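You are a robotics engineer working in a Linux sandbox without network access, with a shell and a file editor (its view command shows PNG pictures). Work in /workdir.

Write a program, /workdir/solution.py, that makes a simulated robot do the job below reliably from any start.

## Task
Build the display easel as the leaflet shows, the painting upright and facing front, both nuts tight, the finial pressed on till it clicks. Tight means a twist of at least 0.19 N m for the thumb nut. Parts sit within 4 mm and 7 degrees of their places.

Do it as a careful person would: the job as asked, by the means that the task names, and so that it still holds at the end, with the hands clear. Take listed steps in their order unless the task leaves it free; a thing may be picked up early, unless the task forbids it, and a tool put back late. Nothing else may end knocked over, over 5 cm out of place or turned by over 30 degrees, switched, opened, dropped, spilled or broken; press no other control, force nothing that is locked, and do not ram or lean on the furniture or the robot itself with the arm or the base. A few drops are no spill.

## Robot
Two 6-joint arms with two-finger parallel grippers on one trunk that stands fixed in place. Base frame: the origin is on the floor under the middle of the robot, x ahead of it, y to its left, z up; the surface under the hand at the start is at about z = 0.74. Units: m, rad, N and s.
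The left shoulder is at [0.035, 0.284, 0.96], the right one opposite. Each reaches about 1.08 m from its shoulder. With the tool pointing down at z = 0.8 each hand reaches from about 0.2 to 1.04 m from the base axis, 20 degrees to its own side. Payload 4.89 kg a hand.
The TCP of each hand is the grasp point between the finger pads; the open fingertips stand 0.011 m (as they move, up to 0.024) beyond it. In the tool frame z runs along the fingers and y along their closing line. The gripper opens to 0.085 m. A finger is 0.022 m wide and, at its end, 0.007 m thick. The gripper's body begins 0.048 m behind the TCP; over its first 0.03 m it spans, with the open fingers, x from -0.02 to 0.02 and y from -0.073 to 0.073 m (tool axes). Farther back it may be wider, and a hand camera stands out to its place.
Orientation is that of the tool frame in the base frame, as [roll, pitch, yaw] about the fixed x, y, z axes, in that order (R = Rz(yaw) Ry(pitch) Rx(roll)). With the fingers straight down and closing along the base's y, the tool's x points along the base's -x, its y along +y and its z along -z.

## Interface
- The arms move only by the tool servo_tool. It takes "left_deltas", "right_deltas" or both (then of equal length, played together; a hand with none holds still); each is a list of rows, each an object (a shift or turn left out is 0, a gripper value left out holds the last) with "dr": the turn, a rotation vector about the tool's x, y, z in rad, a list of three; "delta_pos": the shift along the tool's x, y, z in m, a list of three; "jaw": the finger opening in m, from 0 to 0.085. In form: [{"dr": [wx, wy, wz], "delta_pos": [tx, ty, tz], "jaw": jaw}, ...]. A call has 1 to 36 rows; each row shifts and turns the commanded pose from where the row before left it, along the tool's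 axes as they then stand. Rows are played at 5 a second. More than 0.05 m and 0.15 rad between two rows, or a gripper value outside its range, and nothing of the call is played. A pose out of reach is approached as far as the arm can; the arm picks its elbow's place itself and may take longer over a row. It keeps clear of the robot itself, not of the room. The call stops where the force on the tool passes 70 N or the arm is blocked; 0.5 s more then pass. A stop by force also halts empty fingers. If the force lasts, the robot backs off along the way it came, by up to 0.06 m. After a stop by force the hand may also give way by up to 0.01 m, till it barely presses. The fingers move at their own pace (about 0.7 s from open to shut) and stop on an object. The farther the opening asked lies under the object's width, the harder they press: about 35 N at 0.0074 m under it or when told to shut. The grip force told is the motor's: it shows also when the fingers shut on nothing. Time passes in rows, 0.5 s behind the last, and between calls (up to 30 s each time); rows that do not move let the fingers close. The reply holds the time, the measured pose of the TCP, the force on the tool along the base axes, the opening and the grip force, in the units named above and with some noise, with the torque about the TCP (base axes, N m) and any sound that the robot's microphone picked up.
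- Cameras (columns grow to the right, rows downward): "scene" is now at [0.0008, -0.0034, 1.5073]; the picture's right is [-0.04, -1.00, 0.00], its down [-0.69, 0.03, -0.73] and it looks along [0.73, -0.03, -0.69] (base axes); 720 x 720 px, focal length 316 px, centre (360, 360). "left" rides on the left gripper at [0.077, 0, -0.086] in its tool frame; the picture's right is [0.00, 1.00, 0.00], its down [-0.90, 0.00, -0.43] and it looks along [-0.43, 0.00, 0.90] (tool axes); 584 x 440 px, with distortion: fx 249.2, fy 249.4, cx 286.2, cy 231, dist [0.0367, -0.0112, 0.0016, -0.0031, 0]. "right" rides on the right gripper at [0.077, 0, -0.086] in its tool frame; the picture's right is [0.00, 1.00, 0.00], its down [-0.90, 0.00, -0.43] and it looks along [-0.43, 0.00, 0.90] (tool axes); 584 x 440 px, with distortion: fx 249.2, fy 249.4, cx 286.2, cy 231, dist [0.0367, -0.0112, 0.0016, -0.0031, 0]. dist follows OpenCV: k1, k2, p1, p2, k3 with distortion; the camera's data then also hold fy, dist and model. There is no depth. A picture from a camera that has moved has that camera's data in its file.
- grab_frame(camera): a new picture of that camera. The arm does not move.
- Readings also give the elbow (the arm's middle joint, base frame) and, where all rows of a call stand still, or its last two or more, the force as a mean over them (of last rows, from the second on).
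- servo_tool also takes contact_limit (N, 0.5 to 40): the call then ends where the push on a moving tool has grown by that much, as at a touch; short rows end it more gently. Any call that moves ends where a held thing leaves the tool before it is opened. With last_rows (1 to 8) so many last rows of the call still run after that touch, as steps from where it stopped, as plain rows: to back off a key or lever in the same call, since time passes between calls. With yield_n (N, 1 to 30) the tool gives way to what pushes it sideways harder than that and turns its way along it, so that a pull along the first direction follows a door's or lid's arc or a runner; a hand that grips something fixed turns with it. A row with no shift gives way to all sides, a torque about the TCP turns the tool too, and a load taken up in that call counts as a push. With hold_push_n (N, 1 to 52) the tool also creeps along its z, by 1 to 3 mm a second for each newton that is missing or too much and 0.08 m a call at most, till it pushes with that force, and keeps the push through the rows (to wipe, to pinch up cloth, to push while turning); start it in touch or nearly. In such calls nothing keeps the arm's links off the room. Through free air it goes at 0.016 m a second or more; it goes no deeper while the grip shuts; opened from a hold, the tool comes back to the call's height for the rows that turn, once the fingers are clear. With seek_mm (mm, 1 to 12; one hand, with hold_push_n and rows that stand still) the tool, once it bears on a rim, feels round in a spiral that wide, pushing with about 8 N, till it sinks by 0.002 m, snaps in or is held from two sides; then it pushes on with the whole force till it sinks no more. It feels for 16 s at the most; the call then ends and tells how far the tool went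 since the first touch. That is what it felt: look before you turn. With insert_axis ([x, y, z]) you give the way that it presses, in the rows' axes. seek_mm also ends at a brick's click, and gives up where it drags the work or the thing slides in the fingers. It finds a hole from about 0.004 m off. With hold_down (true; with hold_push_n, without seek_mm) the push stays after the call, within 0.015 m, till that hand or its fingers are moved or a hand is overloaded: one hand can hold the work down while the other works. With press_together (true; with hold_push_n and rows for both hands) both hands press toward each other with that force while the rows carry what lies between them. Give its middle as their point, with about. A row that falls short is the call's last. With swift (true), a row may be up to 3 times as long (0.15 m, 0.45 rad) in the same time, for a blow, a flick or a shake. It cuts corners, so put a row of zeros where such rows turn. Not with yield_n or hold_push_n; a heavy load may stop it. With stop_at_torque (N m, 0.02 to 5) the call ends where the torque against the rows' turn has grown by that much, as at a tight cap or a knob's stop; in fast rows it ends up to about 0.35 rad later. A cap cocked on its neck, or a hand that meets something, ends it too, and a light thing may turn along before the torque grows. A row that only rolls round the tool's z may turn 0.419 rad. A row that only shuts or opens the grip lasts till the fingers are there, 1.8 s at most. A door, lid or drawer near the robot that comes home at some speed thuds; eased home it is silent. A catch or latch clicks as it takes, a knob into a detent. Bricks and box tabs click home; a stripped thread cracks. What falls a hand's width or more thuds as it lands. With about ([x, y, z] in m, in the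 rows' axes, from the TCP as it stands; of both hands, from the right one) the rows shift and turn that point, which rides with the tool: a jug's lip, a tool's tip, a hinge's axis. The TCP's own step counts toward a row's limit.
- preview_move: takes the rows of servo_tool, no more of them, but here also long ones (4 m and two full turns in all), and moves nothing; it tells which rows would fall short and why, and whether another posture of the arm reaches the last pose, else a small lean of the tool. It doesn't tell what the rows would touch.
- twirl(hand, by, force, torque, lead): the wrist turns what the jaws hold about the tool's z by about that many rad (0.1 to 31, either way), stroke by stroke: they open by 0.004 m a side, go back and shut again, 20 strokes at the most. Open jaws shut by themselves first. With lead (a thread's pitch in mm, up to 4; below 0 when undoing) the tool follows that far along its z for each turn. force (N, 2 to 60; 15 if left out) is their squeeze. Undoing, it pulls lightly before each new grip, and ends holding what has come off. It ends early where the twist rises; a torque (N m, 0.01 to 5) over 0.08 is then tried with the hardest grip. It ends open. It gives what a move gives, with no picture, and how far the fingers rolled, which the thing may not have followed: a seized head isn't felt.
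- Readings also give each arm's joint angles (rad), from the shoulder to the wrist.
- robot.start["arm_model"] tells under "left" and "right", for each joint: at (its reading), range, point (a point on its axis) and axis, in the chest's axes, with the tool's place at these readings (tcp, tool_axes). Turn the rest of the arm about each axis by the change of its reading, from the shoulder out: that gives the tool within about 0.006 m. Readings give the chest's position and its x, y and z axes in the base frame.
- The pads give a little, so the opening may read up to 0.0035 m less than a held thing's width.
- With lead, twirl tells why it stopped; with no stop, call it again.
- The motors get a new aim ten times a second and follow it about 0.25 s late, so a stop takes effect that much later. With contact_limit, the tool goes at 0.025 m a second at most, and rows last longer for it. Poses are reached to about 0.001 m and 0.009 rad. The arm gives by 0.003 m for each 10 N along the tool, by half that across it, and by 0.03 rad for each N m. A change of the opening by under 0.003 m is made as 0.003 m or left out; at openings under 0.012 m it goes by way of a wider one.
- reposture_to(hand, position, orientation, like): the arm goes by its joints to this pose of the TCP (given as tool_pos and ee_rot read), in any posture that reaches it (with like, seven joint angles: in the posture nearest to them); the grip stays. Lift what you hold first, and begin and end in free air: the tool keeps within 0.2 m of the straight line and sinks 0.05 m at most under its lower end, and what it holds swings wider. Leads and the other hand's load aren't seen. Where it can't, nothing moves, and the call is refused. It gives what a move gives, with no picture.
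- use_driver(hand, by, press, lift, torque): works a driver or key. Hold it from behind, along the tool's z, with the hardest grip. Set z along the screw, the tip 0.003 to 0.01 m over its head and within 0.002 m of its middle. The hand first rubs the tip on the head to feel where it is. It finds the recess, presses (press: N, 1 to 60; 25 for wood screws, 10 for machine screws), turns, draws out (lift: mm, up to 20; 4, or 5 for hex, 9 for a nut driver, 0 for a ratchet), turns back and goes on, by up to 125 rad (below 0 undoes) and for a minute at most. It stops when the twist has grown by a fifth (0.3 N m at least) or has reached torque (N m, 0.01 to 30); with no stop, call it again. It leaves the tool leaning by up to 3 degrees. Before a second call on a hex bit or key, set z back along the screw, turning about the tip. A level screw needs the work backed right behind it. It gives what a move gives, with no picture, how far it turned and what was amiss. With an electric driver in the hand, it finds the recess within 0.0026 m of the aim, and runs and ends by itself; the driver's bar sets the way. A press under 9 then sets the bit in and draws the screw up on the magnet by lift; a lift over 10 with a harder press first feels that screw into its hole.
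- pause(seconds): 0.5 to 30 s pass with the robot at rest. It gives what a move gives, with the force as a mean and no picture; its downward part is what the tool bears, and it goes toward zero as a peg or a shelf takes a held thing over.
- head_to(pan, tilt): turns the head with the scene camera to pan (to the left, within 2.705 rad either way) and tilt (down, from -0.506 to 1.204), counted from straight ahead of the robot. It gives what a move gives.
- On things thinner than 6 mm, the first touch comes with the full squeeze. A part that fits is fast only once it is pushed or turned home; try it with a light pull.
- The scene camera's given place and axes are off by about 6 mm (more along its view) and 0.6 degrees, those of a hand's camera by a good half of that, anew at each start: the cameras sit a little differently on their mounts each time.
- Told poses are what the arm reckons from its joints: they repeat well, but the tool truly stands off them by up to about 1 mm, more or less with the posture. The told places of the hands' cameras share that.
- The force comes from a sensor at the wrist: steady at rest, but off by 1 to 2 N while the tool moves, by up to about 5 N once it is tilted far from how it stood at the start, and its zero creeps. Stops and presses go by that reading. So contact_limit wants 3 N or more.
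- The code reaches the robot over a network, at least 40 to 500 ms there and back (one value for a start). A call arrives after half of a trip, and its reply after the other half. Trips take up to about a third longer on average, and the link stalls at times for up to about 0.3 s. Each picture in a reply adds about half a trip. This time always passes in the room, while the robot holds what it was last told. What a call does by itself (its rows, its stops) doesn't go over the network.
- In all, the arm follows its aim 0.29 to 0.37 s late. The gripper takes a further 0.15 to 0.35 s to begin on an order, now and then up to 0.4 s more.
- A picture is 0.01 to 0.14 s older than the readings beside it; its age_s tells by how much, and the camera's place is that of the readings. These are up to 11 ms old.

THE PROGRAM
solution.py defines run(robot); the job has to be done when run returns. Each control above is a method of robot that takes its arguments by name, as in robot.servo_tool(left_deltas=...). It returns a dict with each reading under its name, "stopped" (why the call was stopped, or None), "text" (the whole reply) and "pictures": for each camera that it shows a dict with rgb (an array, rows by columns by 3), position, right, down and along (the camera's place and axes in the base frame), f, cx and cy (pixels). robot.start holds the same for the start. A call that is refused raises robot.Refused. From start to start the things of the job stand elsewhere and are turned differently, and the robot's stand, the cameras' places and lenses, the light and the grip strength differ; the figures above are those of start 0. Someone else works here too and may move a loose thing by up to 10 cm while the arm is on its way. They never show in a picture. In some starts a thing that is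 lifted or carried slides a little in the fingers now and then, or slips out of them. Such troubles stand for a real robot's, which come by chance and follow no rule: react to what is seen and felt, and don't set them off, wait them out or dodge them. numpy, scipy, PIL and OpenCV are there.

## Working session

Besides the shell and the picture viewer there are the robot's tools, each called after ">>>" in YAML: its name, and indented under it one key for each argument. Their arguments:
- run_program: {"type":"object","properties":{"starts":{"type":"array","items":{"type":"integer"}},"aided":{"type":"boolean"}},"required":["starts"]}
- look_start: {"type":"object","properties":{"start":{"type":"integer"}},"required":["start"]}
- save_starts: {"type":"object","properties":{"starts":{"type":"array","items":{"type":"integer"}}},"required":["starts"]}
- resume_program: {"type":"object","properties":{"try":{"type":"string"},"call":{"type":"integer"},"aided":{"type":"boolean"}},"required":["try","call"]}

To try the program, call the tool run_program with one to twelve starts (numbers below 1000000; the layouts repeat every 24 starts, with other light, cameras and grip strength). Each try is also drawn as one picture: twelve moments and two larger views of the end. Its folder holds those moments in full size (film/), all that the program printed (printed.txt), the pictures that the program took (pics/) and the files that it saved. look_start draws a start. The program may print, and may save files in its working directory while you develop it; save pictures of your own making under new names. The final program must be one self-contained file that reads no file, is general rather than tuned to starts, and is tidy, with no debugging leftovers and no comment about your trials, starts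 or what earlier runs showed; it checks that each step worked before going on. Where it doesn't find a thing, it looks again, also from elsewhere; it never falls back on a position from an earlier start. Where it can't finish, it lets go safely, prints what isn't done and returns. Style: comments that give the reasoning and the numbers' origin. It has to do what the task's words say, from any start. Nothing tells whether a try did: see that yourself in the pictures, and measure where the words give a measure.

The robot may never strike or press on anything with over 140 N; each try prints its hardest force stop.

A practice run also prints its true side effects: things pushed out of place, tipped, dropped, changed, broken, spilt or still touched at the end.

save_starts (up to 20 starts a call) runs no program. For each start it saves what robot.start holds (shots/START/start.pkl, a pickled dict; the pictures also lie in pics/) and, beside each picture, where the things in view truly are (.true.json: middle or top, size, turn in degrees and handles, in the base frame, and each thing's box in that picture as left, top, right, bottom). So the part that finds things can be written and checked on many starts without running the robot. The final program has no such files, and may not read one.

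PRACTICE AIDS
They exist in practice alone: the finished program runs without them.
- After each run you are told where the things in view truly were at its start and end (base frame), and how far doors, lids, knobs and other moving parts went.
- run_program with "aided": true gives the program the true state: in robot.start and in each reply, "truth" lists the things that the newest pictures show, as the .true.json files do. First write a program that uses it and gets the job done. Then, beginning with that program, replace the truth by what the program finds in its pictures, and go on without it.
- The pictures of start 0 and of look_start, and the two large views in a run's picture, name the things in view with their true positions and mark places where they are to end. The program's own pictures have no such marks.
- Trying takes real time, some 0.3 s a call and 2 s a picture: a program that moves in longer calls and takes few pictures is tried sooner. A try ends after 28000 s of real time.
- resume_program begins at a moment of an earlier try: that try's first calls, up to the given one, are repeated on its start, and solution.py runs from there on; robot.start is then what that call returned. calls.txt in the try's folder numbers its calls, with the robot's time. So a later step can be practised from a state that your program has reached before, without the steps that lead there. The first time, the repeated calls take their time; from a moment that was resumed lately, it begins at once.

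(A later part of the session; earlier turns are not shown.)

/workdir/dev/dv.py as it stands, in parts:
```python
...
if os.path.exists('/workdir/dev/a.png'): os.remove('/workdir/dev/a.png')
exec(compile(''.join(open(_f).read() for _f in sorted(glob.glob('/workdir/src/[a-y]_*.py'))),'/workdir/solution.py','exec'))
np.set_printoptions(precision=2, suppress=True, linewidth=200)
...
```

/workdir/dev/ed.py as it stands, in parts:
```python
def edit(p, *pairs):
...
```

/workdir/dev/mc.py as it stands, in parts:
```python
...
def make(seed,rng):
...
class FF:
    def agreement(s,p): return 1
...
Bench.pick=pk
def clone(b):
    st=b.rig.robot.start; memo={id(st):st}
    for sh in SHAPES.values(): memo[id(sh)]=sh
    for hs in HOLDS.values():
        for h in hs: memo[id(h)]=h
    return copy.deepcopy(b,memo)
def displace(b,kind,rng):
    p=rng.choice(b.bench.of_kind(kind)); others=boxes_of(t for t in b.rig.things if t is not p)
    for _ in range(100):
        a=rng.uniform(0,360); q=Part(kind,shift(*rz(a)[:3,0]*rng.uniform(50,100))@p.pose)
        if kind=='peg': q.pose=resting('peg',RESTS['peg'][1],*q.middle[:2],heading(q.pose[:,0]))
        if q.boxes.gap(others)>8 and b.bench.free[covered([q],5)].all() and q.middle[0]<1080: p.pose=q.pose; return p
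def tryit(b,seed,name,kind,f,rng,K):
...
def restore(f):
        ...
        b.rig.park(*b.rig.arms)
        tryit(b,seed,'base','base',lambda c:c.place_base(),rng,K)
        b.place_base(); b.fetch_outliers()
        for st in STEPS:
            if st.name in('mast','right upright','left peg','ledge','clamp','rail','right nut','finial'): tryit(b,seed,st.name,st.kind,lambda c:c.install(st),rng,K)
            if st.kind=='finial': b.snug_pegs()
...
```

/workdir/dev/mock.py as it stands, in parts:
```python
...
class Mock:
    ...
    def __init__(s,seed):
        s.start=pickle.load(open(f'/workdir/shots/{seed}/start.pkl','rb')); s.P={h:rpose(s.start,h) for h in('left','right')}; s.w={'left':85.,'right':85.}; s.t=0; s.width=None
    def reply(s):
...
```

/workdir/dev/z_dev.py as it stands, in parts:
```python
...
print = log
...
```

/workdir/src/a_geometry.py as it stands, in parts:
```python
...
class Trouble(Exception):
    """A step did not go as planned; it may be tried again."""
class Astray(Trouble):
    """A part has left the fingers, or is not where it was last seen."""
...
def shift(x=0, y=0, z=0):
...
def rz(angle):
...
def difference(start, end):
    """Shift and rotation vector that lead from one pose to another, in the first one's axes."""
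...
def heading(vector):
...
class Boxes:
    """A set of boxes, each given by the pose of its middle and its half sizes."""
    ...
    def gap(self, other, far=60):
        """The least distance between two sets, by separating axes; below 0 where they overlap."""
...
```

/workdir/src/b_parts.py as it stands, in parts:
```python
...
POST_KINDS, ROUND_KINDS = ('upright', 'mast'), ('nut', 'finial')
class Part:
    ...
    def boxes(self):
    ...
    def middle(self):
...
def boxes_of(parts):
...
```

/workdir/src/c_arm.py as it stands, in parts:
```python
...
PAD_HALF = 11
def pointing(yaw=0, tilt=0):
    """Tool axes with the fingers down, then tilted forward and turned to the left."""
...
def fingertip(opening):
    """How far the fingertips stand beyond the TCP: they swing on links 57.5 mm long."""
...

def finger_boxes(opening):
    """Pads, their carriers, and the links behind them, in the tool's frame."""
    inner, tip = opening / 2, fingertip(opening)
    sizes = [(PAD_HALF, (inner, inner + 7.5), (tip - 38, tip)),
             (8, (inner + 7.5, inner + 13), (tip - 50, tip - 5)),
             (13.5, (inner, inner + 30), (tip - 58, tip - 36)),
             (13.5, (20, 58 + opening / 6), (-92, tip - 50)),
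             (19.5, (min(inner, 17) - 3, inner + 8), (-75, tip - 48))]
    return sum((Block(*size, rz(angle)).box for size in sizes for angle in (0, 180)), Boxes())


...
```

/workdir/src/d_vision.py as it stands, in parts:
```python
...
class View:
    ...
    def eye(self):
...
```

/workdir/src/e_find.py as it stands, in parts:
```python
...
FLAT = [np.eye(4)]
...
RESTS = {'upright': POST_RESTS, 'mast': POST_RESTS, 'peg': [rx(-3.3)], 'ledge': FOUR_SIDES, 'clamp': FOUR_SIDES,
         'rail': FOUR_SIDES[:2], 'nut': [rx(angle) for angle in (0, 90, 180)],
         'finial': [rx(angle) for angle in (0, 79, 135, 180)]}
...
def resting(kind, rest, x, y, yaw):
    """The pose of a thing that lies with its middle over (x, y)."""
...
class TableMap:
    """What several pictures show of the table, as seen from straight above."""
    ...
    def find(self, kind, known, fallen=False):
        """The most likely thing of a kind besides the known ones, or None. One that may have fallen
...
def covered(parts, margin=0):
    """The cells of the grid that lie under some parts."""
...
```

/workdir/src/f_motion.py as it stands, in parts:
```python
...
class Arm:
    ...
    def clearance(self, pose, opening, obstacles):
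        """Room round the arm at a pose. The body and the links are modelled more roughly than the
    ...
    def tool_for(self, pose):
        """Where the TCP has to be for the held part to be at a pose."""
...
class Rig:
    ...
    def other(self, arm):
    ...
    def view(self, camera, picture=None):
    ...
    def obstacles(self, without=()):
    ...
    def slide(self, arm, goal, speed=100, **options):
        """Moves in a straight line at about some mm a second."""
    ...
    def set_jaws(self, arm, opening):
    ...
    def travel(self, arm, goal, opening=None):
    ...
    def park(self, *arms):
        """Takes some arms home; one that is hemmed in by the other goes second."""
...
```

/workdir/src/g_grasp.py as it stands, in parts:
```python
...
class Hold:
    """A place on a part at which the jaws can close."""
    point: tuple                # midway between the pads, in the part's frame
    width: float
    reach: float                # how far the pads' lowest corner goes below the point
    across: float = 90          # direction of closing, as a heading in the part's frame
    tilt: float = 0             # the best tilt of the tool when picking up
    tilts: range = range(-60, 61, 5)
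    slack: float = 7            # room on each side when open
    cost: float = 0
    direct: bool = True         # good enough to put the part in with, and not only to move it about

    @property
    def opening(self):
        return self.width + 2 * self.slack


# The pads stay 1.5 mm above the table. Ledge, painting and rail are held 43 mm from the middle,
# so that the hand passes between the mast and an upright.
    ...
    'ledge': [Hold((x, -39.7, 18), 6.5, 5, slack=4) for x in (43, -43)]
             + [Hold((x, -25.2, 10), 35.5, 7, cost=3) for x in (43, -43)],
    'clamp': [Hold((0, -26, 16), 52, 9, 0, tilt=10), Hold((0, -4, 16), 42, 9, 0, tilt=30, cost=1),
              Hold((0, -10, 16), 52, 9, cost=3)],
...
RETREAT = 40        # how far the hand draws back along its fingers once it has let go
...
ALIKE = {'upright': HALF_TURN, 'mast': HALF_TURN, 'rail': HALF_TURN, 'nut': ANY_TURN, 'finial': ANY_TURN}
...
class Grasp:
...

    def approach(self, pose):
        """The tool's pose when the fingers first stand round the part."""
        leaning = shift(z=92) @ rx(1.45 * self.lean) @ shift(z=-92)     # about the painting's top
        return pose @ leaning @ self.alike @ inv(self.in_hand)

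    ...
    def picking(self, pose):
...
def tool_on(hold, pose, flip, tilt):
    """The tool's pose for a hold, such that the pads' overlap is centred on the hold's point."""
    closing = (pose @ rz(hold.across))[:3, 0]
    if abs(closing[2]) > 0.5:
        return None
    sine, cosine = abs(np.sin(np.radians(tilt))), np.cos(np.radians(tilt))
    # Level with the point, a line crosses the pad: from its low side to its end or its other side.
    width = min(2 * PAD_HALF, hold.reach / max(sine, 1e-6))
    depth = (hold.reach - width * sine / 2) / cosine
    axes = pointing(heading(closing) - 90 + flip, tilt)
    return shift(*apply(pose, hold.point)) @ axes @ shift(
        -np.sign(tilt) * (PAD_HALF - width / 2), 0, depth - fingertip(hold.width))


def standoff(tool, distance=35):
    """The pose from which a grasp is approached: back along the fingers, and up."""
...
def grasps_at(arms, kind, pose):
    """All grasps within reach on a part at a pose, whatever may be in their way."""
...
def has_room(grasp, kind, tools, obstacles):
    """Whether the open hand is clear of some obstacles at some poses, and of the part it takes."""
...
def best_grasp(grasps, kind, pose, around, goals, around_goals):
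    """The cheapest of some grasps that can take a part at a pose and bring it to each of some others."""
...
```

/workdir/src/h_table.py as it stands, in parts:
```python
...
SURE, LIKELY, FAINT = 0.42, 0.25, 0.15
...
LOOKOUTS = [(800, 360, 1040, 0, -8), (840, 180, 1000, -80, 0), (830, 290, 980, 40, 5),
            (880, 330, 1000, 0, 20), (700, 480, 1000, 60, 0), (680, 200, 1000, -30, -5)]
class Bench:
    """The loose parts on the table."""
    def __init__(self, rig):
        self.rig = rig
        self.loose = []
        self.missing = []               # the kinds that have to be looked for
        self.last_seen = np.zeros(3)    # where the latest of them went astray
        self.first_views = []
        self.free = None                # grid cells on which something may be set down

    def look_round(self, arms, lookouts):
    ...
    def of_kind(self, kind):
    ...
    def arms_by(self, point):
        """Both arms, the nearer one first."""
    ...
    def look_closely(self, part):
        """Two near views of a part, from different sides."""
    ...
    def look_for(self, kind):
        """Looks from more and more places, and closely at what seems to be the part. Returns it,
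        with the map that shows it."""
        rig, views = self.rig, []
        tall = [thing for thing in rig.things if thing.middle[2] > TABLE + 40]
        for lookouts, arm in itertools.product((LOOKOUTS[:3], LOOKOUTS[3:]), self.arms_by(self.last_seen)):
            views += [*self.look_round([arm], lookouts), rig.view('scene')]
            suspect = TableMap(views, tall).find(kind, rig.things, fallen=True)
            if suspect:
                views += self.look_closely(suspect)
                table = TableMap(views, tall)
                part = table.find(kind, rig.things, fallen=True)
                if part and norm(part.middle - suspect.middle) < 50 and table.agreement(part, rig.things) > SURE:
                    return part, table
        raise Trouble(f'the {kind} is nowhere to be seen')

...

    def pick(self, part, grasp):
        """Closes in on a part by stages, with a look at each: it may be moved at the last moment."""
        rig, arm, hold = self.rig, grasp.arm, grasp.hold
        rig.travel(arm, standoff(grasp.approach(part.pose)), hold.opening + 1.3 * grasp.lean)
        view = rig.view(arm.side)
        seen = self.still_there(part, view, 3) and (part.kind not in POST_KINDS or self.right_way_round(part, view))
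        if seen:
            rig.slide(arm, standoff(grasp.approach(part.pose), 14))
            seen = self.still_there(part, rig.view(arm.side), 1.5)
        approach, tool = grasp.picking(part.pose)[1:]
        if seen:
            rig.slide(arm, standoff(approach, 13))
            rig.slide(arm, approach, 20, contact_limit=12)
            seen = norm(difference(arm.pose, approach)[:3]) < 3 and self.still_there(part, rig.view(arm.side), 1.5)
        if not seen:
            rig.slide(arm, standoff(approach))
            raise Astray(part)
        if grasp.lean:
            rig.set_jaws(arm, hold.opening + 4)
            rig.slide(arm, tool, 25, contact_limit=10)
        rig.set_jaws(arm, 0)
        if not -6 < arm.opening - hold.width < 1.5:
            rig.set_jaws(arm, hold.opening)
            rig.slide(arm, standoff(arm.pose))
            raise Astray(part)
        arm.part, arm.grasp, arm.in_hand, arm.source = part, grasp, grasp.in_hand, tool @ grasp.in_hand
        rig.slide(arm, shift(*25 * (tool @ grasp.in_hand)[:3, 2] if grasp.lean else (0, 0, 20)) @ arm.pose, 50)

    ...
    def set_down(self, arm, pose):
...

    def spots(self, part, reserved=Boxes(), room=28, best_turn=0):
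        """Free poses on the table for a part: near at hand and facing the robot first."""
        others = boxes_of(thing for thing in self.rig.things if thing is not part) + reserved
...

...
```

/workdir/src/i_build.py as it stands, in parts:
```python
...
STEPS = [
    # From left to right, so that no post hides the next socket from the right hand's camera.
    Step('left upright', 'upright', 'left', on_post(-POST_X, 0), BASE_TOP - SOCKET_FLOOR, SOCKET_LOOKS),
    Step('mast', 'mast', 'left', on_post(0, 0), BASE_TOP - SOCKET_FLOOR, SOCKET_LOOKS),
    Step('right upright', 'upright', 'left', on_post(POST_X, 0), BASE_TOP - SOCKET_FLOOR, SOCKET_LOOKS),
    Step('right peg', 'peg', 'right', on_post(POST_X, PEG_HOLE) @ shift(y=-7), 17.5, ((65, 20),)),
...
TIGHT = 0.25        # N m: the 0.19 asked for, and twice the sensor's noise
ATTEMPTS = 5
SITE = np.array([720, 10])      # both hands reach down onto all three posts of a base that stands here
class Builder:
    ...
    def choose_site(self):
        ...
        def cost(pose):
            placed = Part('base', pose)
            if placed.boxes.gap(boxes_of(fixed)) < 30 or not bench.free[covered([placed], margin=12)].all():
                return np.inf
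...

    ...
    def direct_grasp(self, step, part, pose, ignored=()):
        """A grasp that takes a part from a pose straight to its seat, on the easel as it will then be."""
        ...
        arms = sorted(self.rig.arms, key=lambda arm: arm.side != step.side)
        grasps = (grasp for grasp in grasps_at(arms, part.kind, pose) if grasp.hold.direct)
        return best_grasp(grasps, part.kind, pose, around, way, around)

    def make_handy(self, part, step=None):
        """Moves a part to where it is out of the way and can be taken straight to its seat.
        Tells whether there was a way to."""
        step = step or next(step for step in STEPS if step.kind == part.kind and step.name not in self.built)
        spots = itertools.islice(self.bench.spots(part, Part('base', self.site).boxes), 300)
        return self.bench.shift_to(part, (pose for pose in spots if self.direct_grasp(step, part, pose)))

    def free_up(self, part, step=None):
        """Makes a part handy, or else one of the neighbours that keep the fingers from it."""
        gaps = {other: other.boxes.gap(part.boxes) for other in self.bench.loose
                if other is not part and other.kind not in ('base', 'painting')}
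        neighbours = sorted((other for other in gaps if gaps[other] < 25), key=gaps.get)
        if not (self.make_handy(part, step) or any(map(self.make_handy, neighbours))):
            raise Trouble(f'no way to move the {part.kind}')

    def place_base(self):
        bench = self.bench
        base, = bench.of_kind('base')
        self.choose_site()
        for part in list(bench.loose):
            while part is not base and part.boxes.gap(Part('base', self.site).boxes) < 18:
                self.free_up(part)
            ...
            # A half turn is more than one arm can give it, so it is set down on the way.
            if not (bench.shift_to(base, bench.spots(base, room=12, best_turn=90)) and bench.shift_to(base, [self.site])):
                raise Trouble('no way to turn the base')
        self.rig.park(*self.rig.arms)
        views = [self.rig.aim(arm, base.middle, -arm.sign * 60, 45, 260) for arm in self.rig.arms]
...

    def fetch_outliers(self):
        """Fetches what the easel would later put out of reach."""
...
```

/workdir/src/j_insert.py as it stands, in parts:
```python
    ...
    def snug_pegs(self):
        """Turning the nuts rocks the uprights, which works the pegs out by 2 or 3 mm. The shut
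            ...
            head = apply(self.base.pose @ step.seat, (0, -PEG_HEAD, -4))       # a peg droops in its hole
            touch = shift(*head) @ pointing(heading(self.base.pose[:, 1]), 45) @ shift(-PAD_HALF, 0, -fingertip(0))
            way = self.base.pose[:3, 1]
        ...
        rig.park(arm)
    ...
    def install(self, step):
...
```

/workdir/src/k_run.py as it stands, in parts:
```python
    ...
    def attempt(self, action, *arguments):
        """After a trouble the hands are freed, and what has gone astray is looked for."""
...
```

```bash
cd /workdir; cat > dev/t.py <<'E'
from ed import edit
edit('/workdir/src/j_insert.py',
("pointing(heading(self.base.pose[:, 1]), 45) @ shift(-PAD_HALF, 0, -fingertip(0))","pointing(heading(self.base.pose[:, 1]), 45) @ inv(UPPER_EDGE)"))
edit('/workdir/src/c_arm.py',
("def finger_boxes(opening):","""# The two edges at the end of the shut fingers, when these are tilted forward.
LOWER_EDGE, UPPER_EDGE = shift(PAD_HALF, 0, fingertip(0)), shift(-PAD_HALF, 0, fingertip(0))


def finger_boxes(opening):"""))
edit('/workdir/src/g_grasp.py',
("    if abs(closing[2]) > 0.5:","    if abs(closing[2]) > 0.25:"),
("""             + [Hold((x, -25.2, 10), 35.5, 7, cost=3) for x in (43, -43)],""",
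"""             + [Hold((x, -25.2, 10), 35.5, 7, cost=3) for x in (43, -43)]
             + [Hold((0, 6, 10), 42, 7, 0, cost=3, direct=False)],        # by its collar, to turn it over"""),
("""    def approach(self, pose):""",'''    @property
    def direct(self):
        """A part that lies askew would turn in the closing jaws."""
        return self.hold.direct and abs((self.in_hand @ rz(self.hold.across))[1, 0]) > np.cos(np.radians(3))

    def approach(self, pose):'''))
edit('/workdir/src/h_table.py',
("""        self.first_views = []
""","""        self.failed = []                # tool poses at which a part could not be taken
        self.first_views = []
"""),
(("        for lookouts, arm in itertools.product((LOOKOUTS[:3], LOOKOUTS[3:]), self.arms_by","        raise Trouble(f'the {kind} is nowhere"),
"""        suspects = []
        for lookouts, arm in itertools.product((LOOKOUTS[:3], LOOKOUTS[3:]), self.arms_by(self.last_seen)):
            views += [*self.look_round([arm], lookouts), rig.view('scene')]
            for _ in range(3):
                table = TableMap(views, tall)
                part = table.find(kind, rig.things, fallen=True)
                if not part or any(norm(part.middle - suspect.middle) < 50 for suspect in suspects):
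                    if part and table.agreement(part, rig.things) > SURE:
                        return part, table
                    break
                suspects.append(part)
                views += self.look_closely(part)
"""),
("        rig, views = self.rig, []\n","        rig, views, suspects = self.rig, [], []\n"),
("        suspects = []\n        for look","        for look"),
("    def pick(self, part, grasp):",'''    def grasps(self, arms, kind, pose):
        """The grasps within reach, but for any like one that has failed."""
        return [grasp for grasp in grasps_at(arms, kind, pose)
                if all(norm(difference(grasp.tool(pose), tool)) > 12 for tool in self.failed)]

    def pick(self, part, grasp):'''),
("""        if not seen:
            rig.slide(arm, standoff(approach))
            raise Astray(part)
        if grasp.lean:
            rig.set_jaws(arm, hold.opening + 4)
            rig.slide(arm, tool, 25, contact_limit=10)
        rig.set_jaws(arm, 0)
        if not -6 < arm.opening - hold.width < 1.5:
            rig.set_jaws(arm, hold.opening)
            rig.slide(arm, standoff(arm.pose))
            raise Astray(part)
""","""        if seen and grasp.lean:
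            rig.set_jaws(arm, hold.opening + 4)
            rig.slide(arm, tool, 25, contact_limit=10)
        if seen:
            rig.set_jaws(arm, 0)
        if not (seen and -6 < arm.opening - hold.width < 1.5):
            self.failed.append(tool)
            rig.set_jaws(arm, max(hold.opening, arm.opening))
            rig.slide(arm, standoff(approach))
            raise Astray(part)
"""),
(("    def spots(self",None),'''    def has_place(self, part, others, room):
        return part.boxes.gap(others) > room and self.free[covered([part], margin=12)].all()

    def spots(self, part, rest, reserved=Boxes(), room=28, best_turn=0):
        """Free poses on the table for a part: near at hand and facing the robot first."""
        others = boxes_of(thing for thing in self.rig.things if thing is not part) + reserved
        turns = [0] if part.kind in ROUND_KINDS and rest[2, 2] == 1 else range(-180, 180, 30)
        places = itertools.product(range(640, 900, 25), range(-550, 551, 25), turns)
        for x, y, turn in sorted(places, key=lambda place: (abs(place[0] - 720) + abs(place[1] - part.middle[1])) / 2
                                 + abs(abs(place[2]) - best_turn)):
            placed = Part(part.kind, resting(part.kind, rest, x, y, turn - 90))
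            if self.has_place(placed, others, room):
                yield placed.pose

    def clear_grasps(self, part, pose):
        """The grasps that nothing would be in the way of, if the part lay at some pose."""
        around = self.rig.obstacles([part])
        return (grasp for grasp in self.grasps(self.arms_by(part.middle), part.kind, pose)
                if has_room(grasp, part.kind, grasp.picking(pose), around))

    def shift_to(self, part, poses, wanted=lambda pose: True):
        """Moves a part to the first wanted pose to which a hand can bring it, if there is one."""
        around, grasps = self.rig.obstacles([part]), list(self.clear_grasps(part, part.pose))
        for pose in itertools.islice(poses, 300) if grasps else ():
            grasp = best_grasp(grasps, part.kind, part.pose, around, [pose, shift(z=40) @ pose], around)
            if grasp and wanted(pose):
                self.pick(part, grasp)
                self.set_down(grasp.arm, pose)
                return True
        return False

    def drag(self, part):
        """Slides a part to where it can be grasped, with the shut fingers pressing on its middle.
        These reach farther than a grasp does, and need no room beside the part."""
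        rig = self.rig
        around, others = rig.obstacles([part]), boxes_of(thing for thing in rig.things if thing is not part)
        room = min(part.boxes.gap(others), 5) - 2
        for distance, angle in itertools.product((60, 110, 160), sorted(range(0, 360, 30), key=lambda a: abs(a - 180))):
            moves = [shift(*rz(angle)[:3, 0] * length) for length in np.linspace(0, distance, 9)]
            if not (all(self.has_place(Part(part.kind, move @ part.pose), others, room) for move in moves[1:])
                    and any(self.clear_grasps(part, moves[-1] @ part.pose))):
                continue
            for tilt, yaw, arm in itertools.product((30, 45, 60, 15), (0, -30, 30, -60, 60), self.arms_by(part.middle)):
                tool = shift(*part.middle) @ pointing(yaw, tilt) @ inv(LOWER_EDGE)
                if all(arm.clearance(shift(z=4) @ move @ tool, 0, around) > 2 for move in moves):
                    rig.travel(arm, shift(z=45) @ tool, 0)
                    rig.slide(arm, tool, 15, contact_limit=8)
                    rig.slide(arm, shift(z=-1) @ moves[-1] @ arm.pose, 40)
                    rig.slide(arm, shift(z=35) @ arm.pose)
                    part.pose = moves[-1] @ part.pose
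                    raise Astray(part)      # it may have turned, or stayed behind
        raise Trouble(f'no way to move the {part.kind}')

    def put_away(self, arm, reserved):
        """Lays what an arm holds back on the table."""
        part, around = arm.part, self.rig.obstacles([arm.part])
        near = [arm.source] if norm(arm.source[:3, 3] - part.pose[:3, 3]) < 40 else []
        for pose in itertools.chain(near, *(self.spots(part, rest, reserved) for rest in RESTS.get(part.kind, FLAT))):
            for alike in ALIKE.get(part.kind, FLAT):
                tool = arm.tool_for(pose @ alike)
                if min(arm.clearance(tool @ shift(z=-back), arm.grasp.hold.opening, around) for back in (0, RETREAT)) > 0:
                    return self.set_down(arm, pose @ alike)
        raise Trouble(f'no place to put the {part.kind} down')
'''))
edit('/workdir/src/i_build.py',
("grasps = (grasp for grasp in grasps_at(arms, part.kind, pose) if grasp.hold.direct)","grasps = [grasp for grasp in self.bench.grasps(arms, part.kind, pose) if grasp.direct]"),
("""            if placed.boxes.gap(boxes_of(fixed)) < 30 or not bench.free[covered([placed], margin=12)].all():""","""            if not bench.has_place(placed, boxes_of(fixed), 30):"""),
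(("    def make_handy","    def place_base"),'''    def make_handy(self, part, step=None):
        """Moves a part to where it is out of the way and can be taken straight to its seat; one that
        lies on its head may first have to go on its side. Tells whether there was a way to."""
        step = step or next(step for step in STEPS if step.kind == part.kind and step.name not in self.built)
        for index, rest in enumerate(RESTS.get(part.kind, FLAT)):
            gain = rest[2, 2] - part.pose[2, 2]
            spots = self.bench.spots(part, rest, Part('base', self.site).boxes)
            if gain > -0.2 and self.bench.shift_to(
                    part, spots, lambda pose: (index > 0 and gain > 0.5) or self.direct_grasp(step, part, pose)):
                return True
        return False

    def free_up(self, part, step=None):
        """Makes a part handy, or else one of the neighbours that keep the fingers from it."""
        gaps = {other: other.boxes.gap(part.boxes) for other in self.bench.loose
                if other is not part and other.kind not in ('base', 'painting')}
        neighbours = sorted((other for other in gaps if gaps[other] < 25), key=gaps.get)
        if not (self.make_handy(part, step) or any(map(self.make_handy, neighbours))):
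            self.bench.drag(part)

'''),
("""            if not (bench.shift_to(base, bench.spots(base, room=12, best_turn=90)) and bench.shift_to(base, [self.site])):
                raise Trouble('no way to turn the base')
""","""            halfway = bench.spots(base, np.eye(4), room=12, best_turn=90)
            if not (bench.shift_to(base, halfway) and bench.shift_to(base, [self.site])):
                bench.drag(base)
"""),
("ATTEMPTS = 5","ATTEMPTS = 6"))
edit('/workdir/dev/mc.py',("RESTS['peg'][1]","RESTS['peg'][0]"),
("def clone(b):","""def _drag(s,part,_d=Bench.drag):
    m=part.middle
    try: _d(s,part)
    except Astray: print('  dragged',part.kind,m.round(),(part.middle-m).round()); raise
Bench.drag=_drag
def _lose(s,part): pass
Bench.lose=_lose
def clone(b):"""),
("lambda c:c.place_base()","lambda c:c.attempt(c.place_base)"),("lambda c:c.install(st)","lambda c:c.attempt(c.install,st)"))
E
cd dev; python t.py; cat > t.py <<'E'
from mc import *
dv.ATTEMPTS=3
for f in sorted(os.listdir('fails'))[int(sys.argv[1])::2]:
    b,p,name=restore(f[:-4]); print('=====',f,flush=True); t=time.time()
    try:
        b.attempt(b.place_base) if name=='base' else b.attempt(b.install,[s for s in STEPS if s.name==name][0]); print('ok',f'{time.time()-t:.0f}s')
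    except Trouble as e: print('FAIL',e,f'{time.time()-t:.0f}s')
E
export OMP_NUM_THREADS=1 OPENBLAS_NUM_THREADS=1; (timeout 550 python t.py 0 > o1.txt 2>&1 &) ; timeout 550 python t.py 1; sleep 10; cat o1.txt
```

```text
===== 12_leftpeg_1.pkl
===== 0_leftpeg_2.pkl
ok 2s
===== 12_rightupright_2.pkl
Traceback (most recent call last):
  File "/workdir/dev/t.py", line 6, in <module>
    b.attempt(b.place_base) if name=='base' else b.attempt(b.install,[s for s in STEPS if s.name==name][0]); print('ok',f'{time.time()-t:.0f}s')
                                                 ~~~~~~~~~^^^^^^^^^^^^^^^^^^^^^^^^^^^^^^^^^^^^^^^^^^^^^^^^^
  File "/workdir/solution.py", line 1860, in attempt
    _attempt = Builder.attempt
                           ^^^
  File "/workdir/solution.py", line 1835, in install
    if step.name in self.built:
          ^^^^^^^^^^^^^^^^
  File "/workdir/solution.py", line 1794, in fetch
    things=[(t.kind, t.pose) for t in self.things], arms=[(a.pose, a.opening, a.part and self.things.index(a.part)) for a in self.arms]), open(f'v{R.n:03d}{camera[0]}.pkl', 'wb'))
        ^^^^^^^^^^^^^^^^^^^^^^^^
  File "/workdir/solution.py", line 1559, in free_up
    arm.in_hand = arm.in_hand @ rz(arm.sign * wrist - 155)
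        ^^^^^^^^^^^^^^^^^^^^^
  File "/workdir/dev/mc.py", line 18, in _drag
    try: _d(s,part)
         ~~^^^^^^^^
  File "/workdir/solution.py", line 1437, in drag
    bench.loose.remove(base)
                ~~~~~~^^^^^^
  File "/workdir/solution.py", line 1012, in travel
    'rail': [Hold((x, 0, 6), 30, 4.5) for x in (43, -43)],
               ^^^^^^^^^^^^^^^^^^^^^^^^^^^^^^
  File "/workdir/solution.py", line 970, in play
    # ------------------------------------------------------------------------------------------------
  File "/workdir/dev/mock.py", line 20, in servo_tool
    return s.reply()
           ~~~~~~~^^
  File "/workdir/dev/mock.py", line 10, in reply
    r[h+'_tool_pos']=s.P[h][:3,3]/1000; r[h+'_ee_rot']=Rotation.from_matrix(s.P[h][:3,:3]).as_euler('xyz'); r[h+'_grip_width']=s.w[h]/1000; r[h+'_wrist_force']=r[h+'_mean force']=r[h+'_ft_torque']=np.zeros(3)
                                                                                                                               ~~~~~~^~~~~
TypeError: unsupported operand type(s) for /: 'NoneType' and 'int'Traceback (most recent call last):
  File "/workdir/dev/t.py", line 6, in <module>
    b.attempt(b.place_base) if name=='base' else b.attempt(b.install,[s for s in STEPS if s.name==name][0]); print('ok',f'{time.time()-t:.0f}s')
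                                                 ~~~~~~~~~^^^^^^^^^^^^^^^^^^^^^^^^^^^^^^^^^^^^^^^^^^^^^^^^^
  File "/workdir/solution.py", line 1860, in attempt
    _attempt = Builder.attempt
                           ^^^
  File "/workdir/solution.py", line 1835, in install
    if step.name in self.built:
          ^^^^^^^^^^^^^^^^
  File "/workdir/solution.py", line 1794, in fetch
    things=[(t.kind, t.pose) for t in self.things], arms=[(a.pose, a.opening, a.part and self.things.index(a.part)) for a in self.arms]), open(f'v{R.n:03d}{camera[0]}.pkl', 'wb'))
        ^^^^^^^^^^^^^^^^^^^^^^^^
  File "/workdir/solution.py", line 1559, in free_up
    arm.in_hand = arm.in_hand @ rz(arm.sign * wrist - 155)
        ^^^^^^^^^^^^^^^^^^^^^
  File "/workdir/dev/mc.py", line 18, in _drag
    try: _d(s,part)
         ~~^^^^^^^^
  File "/workdir/solution.py", line 1437, in drag
    bench.loose.remove(base)
                ~~~~~~^^^^^^
  File "/workdir/solution.py", line 1012, in travel
    'rail': [Hold((x, 0, 6), 30, 4.5) for x in (43, -43)],
               ^^^^^^^^^^^^^^^^^^^^^^^^^^^^^^
  File "/workdir/solution.py", line 970, in play
    # ------------------------------------------------------------------------------------------------
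    # Choosing grasps
  File "/workdir/dev/mock.py", line 20, in servo_tool
    return s.reply()
           ~~~~~~~^^
  File "/workdir/dev/mock.py", line 10, in reply
    r[h+'_tool_pos']=s.P[h][:3,3]/1000; r[h+'_ee_rot']=Rotation.from_matrix(s.P[h][:3,:3]).as_euler('xyz'); r[h+'_grip_width']=s.w[h]/1000; r[h+'_wrist_force']=r[h+'_mean force']=r[h+'_ft_torque']=np.zeros(3)
                                                                                                                               ~~~~~~^~~~~
TypeError: unsupported operand type(s) for /: 'NoneType' and 'int'
```

```bash
cd /workdir/dev; sed -i 's/s.width=None/s.width=0/' mock.py; sed -i "s#'/workdir/solution.py','exec'#'/workdir/dev/all.py','exec'#; s#^exec(compile(''.join(open(_f).read() for _f in sorted(glob.glob('/workdir/src/\[a-y\]_\*.py'))),#_src=''.join(open(_f).read() for _f in sorted(glob.glob('/workdir/src/[a-y]_*.py'))); open('/workdir/dev/all.py','w').write(_src)\nexec(compile(_src,#" dv.py; head -6 dv.py; export OMP_NUM_THREADS=1 OPENBLAS_NUM_THREADS=1; (timeout 550 python t.py 0 > o1.txt 2>&1 &) ; timeout 550 python t.py 1; sleep 10; cat o1.txt
```

```text
import sys,glob,pickle,time,os
sys.path.insert(0,'/workdir/dev')
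if os.path.exists('/workdir/dev/a.png'): os.remove('/workdir/dev/a.png')
_src=''.join(open(_f).read() for _f in sorted(glob.glob('/workdir/src/[a-y]_*.py'))); open('/workdir/dev/all.py','w').write(_src)
exec(compile(_src,'/workdir/dev/all.py','exec'))
np.set_printoptions(precision=2, suppress=True, linewidth=200)
===== 12_leftpeg_1.pkl
  dragged peg [ 917. -395.  747.] [-30. -52.   0.]
Trouble: the peg is not where it should be
ok 3s
===== 14_mast_0.pkl
ok 4s
===== 2_leftpeg_0.pkl
Trouble: no way to move the peg
Trouble: no way to move the peg
Trouble: no way to move the peg
FAIL too many attempts have failed 5s
===== 6_leftpeg_1.pkl
  dragged peg [ 999. -379.  747.] [-52.  30.   0.]
Trouble: the peg is not where it should be
ok 2s
===== 0_leftpeg_2.pkl
ok 2s
===== 12_rightupright_2.pkl
  dragged upright [960. 135. 747.] [-52.  30.   0.]
Trouble: the upright is not where it should be
ok 5s
===== 19_base_0.pkl
  dragged base [942. -60. 756.] [-60.   0.   0.]
Trouble: the base is not where it should be
ok 8s
===== 3_base_0.pkl
  dragged base [ 930. -107.  756.] [-52.  30.   0.]
Trouble: the base is not where it should be
ok 1s
===== 7_leftpeg_1.pkl
  dragged peg [938. -81. 747.] [-60.   0.   0.]
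Trouble: the peg is not where it should be
ok 3s
```

```bash
cd /workdir/dev; cat > mt.py <<'E'
import mc
from mc import *
dv.ATTEMPTS=3
def displace(b,kind,rng):
    p=rng.choice(b.bench.of_kind(kind)); others=boxes_of(t for t in b.rig.things if t is not p)
    rests=RESTS.get(kind,FLAT)
    if kind=='rail': rests=rests[:1]
    for _ in range(200):
        ri=rng.integers(len(rests)); f=rng.uniform(0,1); c=p.middle[:2]*(1-f)+f*np.array([800,0])+rng.normal(0,80,2)
        q=Part(kind,resting(kind,rests[ri],*c,rng.uniform(0,360)))
        if q.boxes.gap(others)>1 and b.bench.free[covered([q],5)].all() and q.middle[0]<1080: p.pose=q.pose; print('  rest',ri,end=' '); return p
mc.displace=displace
K=int(sys.argv[1])
for seed in map(int,sys.argv[2:]):
    rng=np.random.default_rng(seed); b=make(seed,rng)
    b.rig.park(*b.rig.arms); b.place_base(); b.fetch_outliers()
    for st in STEPS:
        if st.name in('left upright','mast','right upright','left peg','ledge','clamp','rail','right nut','finial'): tryit(b,seed,st.name,st.kind,lambda c:c.attempt(c.install,st),rng,K)
        if st.kind=='finial': b.snug_pegs()
        b.install(st)
E
rm fails/*; export OMP_NUM_THREADS=1 OPENBLAS_NUM_THREADS=1; (timeout 1500 python mt.py 3 0 1 2 3 4 5 > o1.txt 2>&1 &) ; timeout 1500 python mt.py 3 6 7 8 9 10 11 > o2.txt 2>&1; sleep 10; cat o1.txt o2.txt | grep -c "ok "; cat o1.txt o2.txt | grep -c "dragged"; cat o1.txt o2.txt | grep -B2 -E "FAIL|Error" | grep -v "^--" | cut -c1-150
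```

```text
Still running in the background as job /tmp/bash_jobs.1000/4b5f82e2fdea (pid 5940).
```

```bash
cd /workdir/dev; cat o1.txt o2.txt | grep -c "ok "; cat o1.txt o2.txt | grep -c "dragged"; cat o1.txt o2.txt | grep -B2 -E "FAIL|Error" | grep -v "^--" | cut -c1-150;  cat o1.txt o2.txt | grep "ok " | awk '$NF>25'
```

```text
60
20
Trouble: no way to move the ledge
Trouble: no way to move the ledge
FAIL 0 ledge 0 [ 716. -220.  770.] -103 too many attempts have failed 3s
Trouble: no way to move the ledge
Trouble: no way to move the ledge
FAIL 0 ledge 1 [885.  -9. 770.] -82 too many attempts have failed 4s
  dragged ledge [ 740. -510.  770.] [ 0. 60.  0.]
Trouble: the ledge is not where it should be
FAIL 0 ledge 2 [824. -67. 751.] -84 too many attempts have failed 207s
Trouble: no way to move the nut
Trouble: no way to move the nut
FAIL 0 right nut 1 [845. 312. 747.] -176 too many attempts have failed 125s
  dragged nut [712. 271. 753.] [-60.   0.   0.]
Trouble: the nut is not where it should be
FAIL 0 right nut 2 [832. 271. 753.] -160 too many attempts have failed 59s
  dragged ledge [ 716. -268.  770.] [ 0. 60.  0.]
Trouble: the ledge is not where it should be
FAIL 1 ledge 0 [ 806. -216.  770.] -135 too many attempts have failed 109s
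Trouble: no way to move the ledge
Trouble: no way to move the ledge
FAIL 1 ledge 1 [ 922. -212.  770.] 130 too many attempts have failed 2s
  dragged ledge [ 625. -302.  770.] [ 0. 60.  0.]
Trouble: the ledge is not where it should be
FAIL 1 ledge 2 [ 781. -180.  751.] 6 too many attempts have failed 108s
Trouble: no way to move the clamp
Trouble: no way to move the clamp
FAIL 1 clamp 1 [871.  13. 752.] 109 too many attempts have failed 89s
  dragged ledge [872. -29. 751.] [-52. -30.   0.]
Trouble: the ledge is not where it should be
FAIL 6 ledge 0 [872. -29. 751.] -74 too many attempts have failed 235s
  dragged ledge [860. 192. 770.] [-52.  30.   0.]
Trouble: the ledge is not where it should be
FAIL 6 ledge 1 [890.  80. 770.] 54 too many attempts have failed 53s
Trouble: no way to move the nut
Trouble: no way to move the nut
FAIL 6 right nut 0 [843. 240. 747.] -89 too many attempts have failed 131s
Trouble: no way to move the nut
Trouble: no way to move the nut
FAIL 6 right nut 1 [807. 185. 747.] -86 too many attempts have failed 141s
Trouble: no way to move the nut
Trouble: no way to move the nut
FAIL 6 right nut 2 [943. 223. 747.] 23 too many attempts have failed 83s
ok 0 mast 100
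  rest 1 ok 0 right upright 117
  rest 1 ok 0 right upright 74
  rest 1 ok 1 mast 34
  rest 1 ok 1 right upright 101
  rest 1 ok 6 mast 124
  rest 1 ok 6 mast 138
  rest 1 ok 6 right upright 43
  rest 1 ok 6 right upright 92
  rest 3 ok 6 finial 58
```

```bash
pkill -f mt.py; cd /workdir; ls; wc -l src/*.py; cat dev/mk.sh; ls runs | tail -30
```

```text
__pycache__
dev
pics
runs
shots
solution.py
src
src_024
start0
  254 src/a_geometry.py
   70 src/b_parts.py
   96 src/c_arm.py
  190 src/d_vision.py
  194 src/e_find.py
  232 src/f_motion.py
  151 src/g_grasp.py
  267 src/h_table.py
  189 src/i_build.py
  200 src/j_insert.py
   48 src/k_run.py
 1891 total
#!/bin/bash
# mk.sh [final | 'CFG python']
cd /workdir
if [ "$1" = final ]; then cat src/[a-y]_*.py > solution.py; else (cat src/[a-y]_*.py; echo; echo 'CFG_TEXT = """'; echo -e "$1"; echo '"""'; cat dev/z_dev.py) > solution.py; fi
python -m py_compile solution.py && wc -l solution.py
013_start4
014_start4
015_start4
016_start4
017_start4
018_start4
019_start4
020_start4
021_start4
022_start4
023_start0
023_start1
023_start2
023_start3
023_start5
023_start6
023_start7
023_start8
024_start0
024_start1
024_start10
024_start11
024_start12
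024_start13
024_start7
024_start9
025_start14
025_start15
025_start16
025_start17
```

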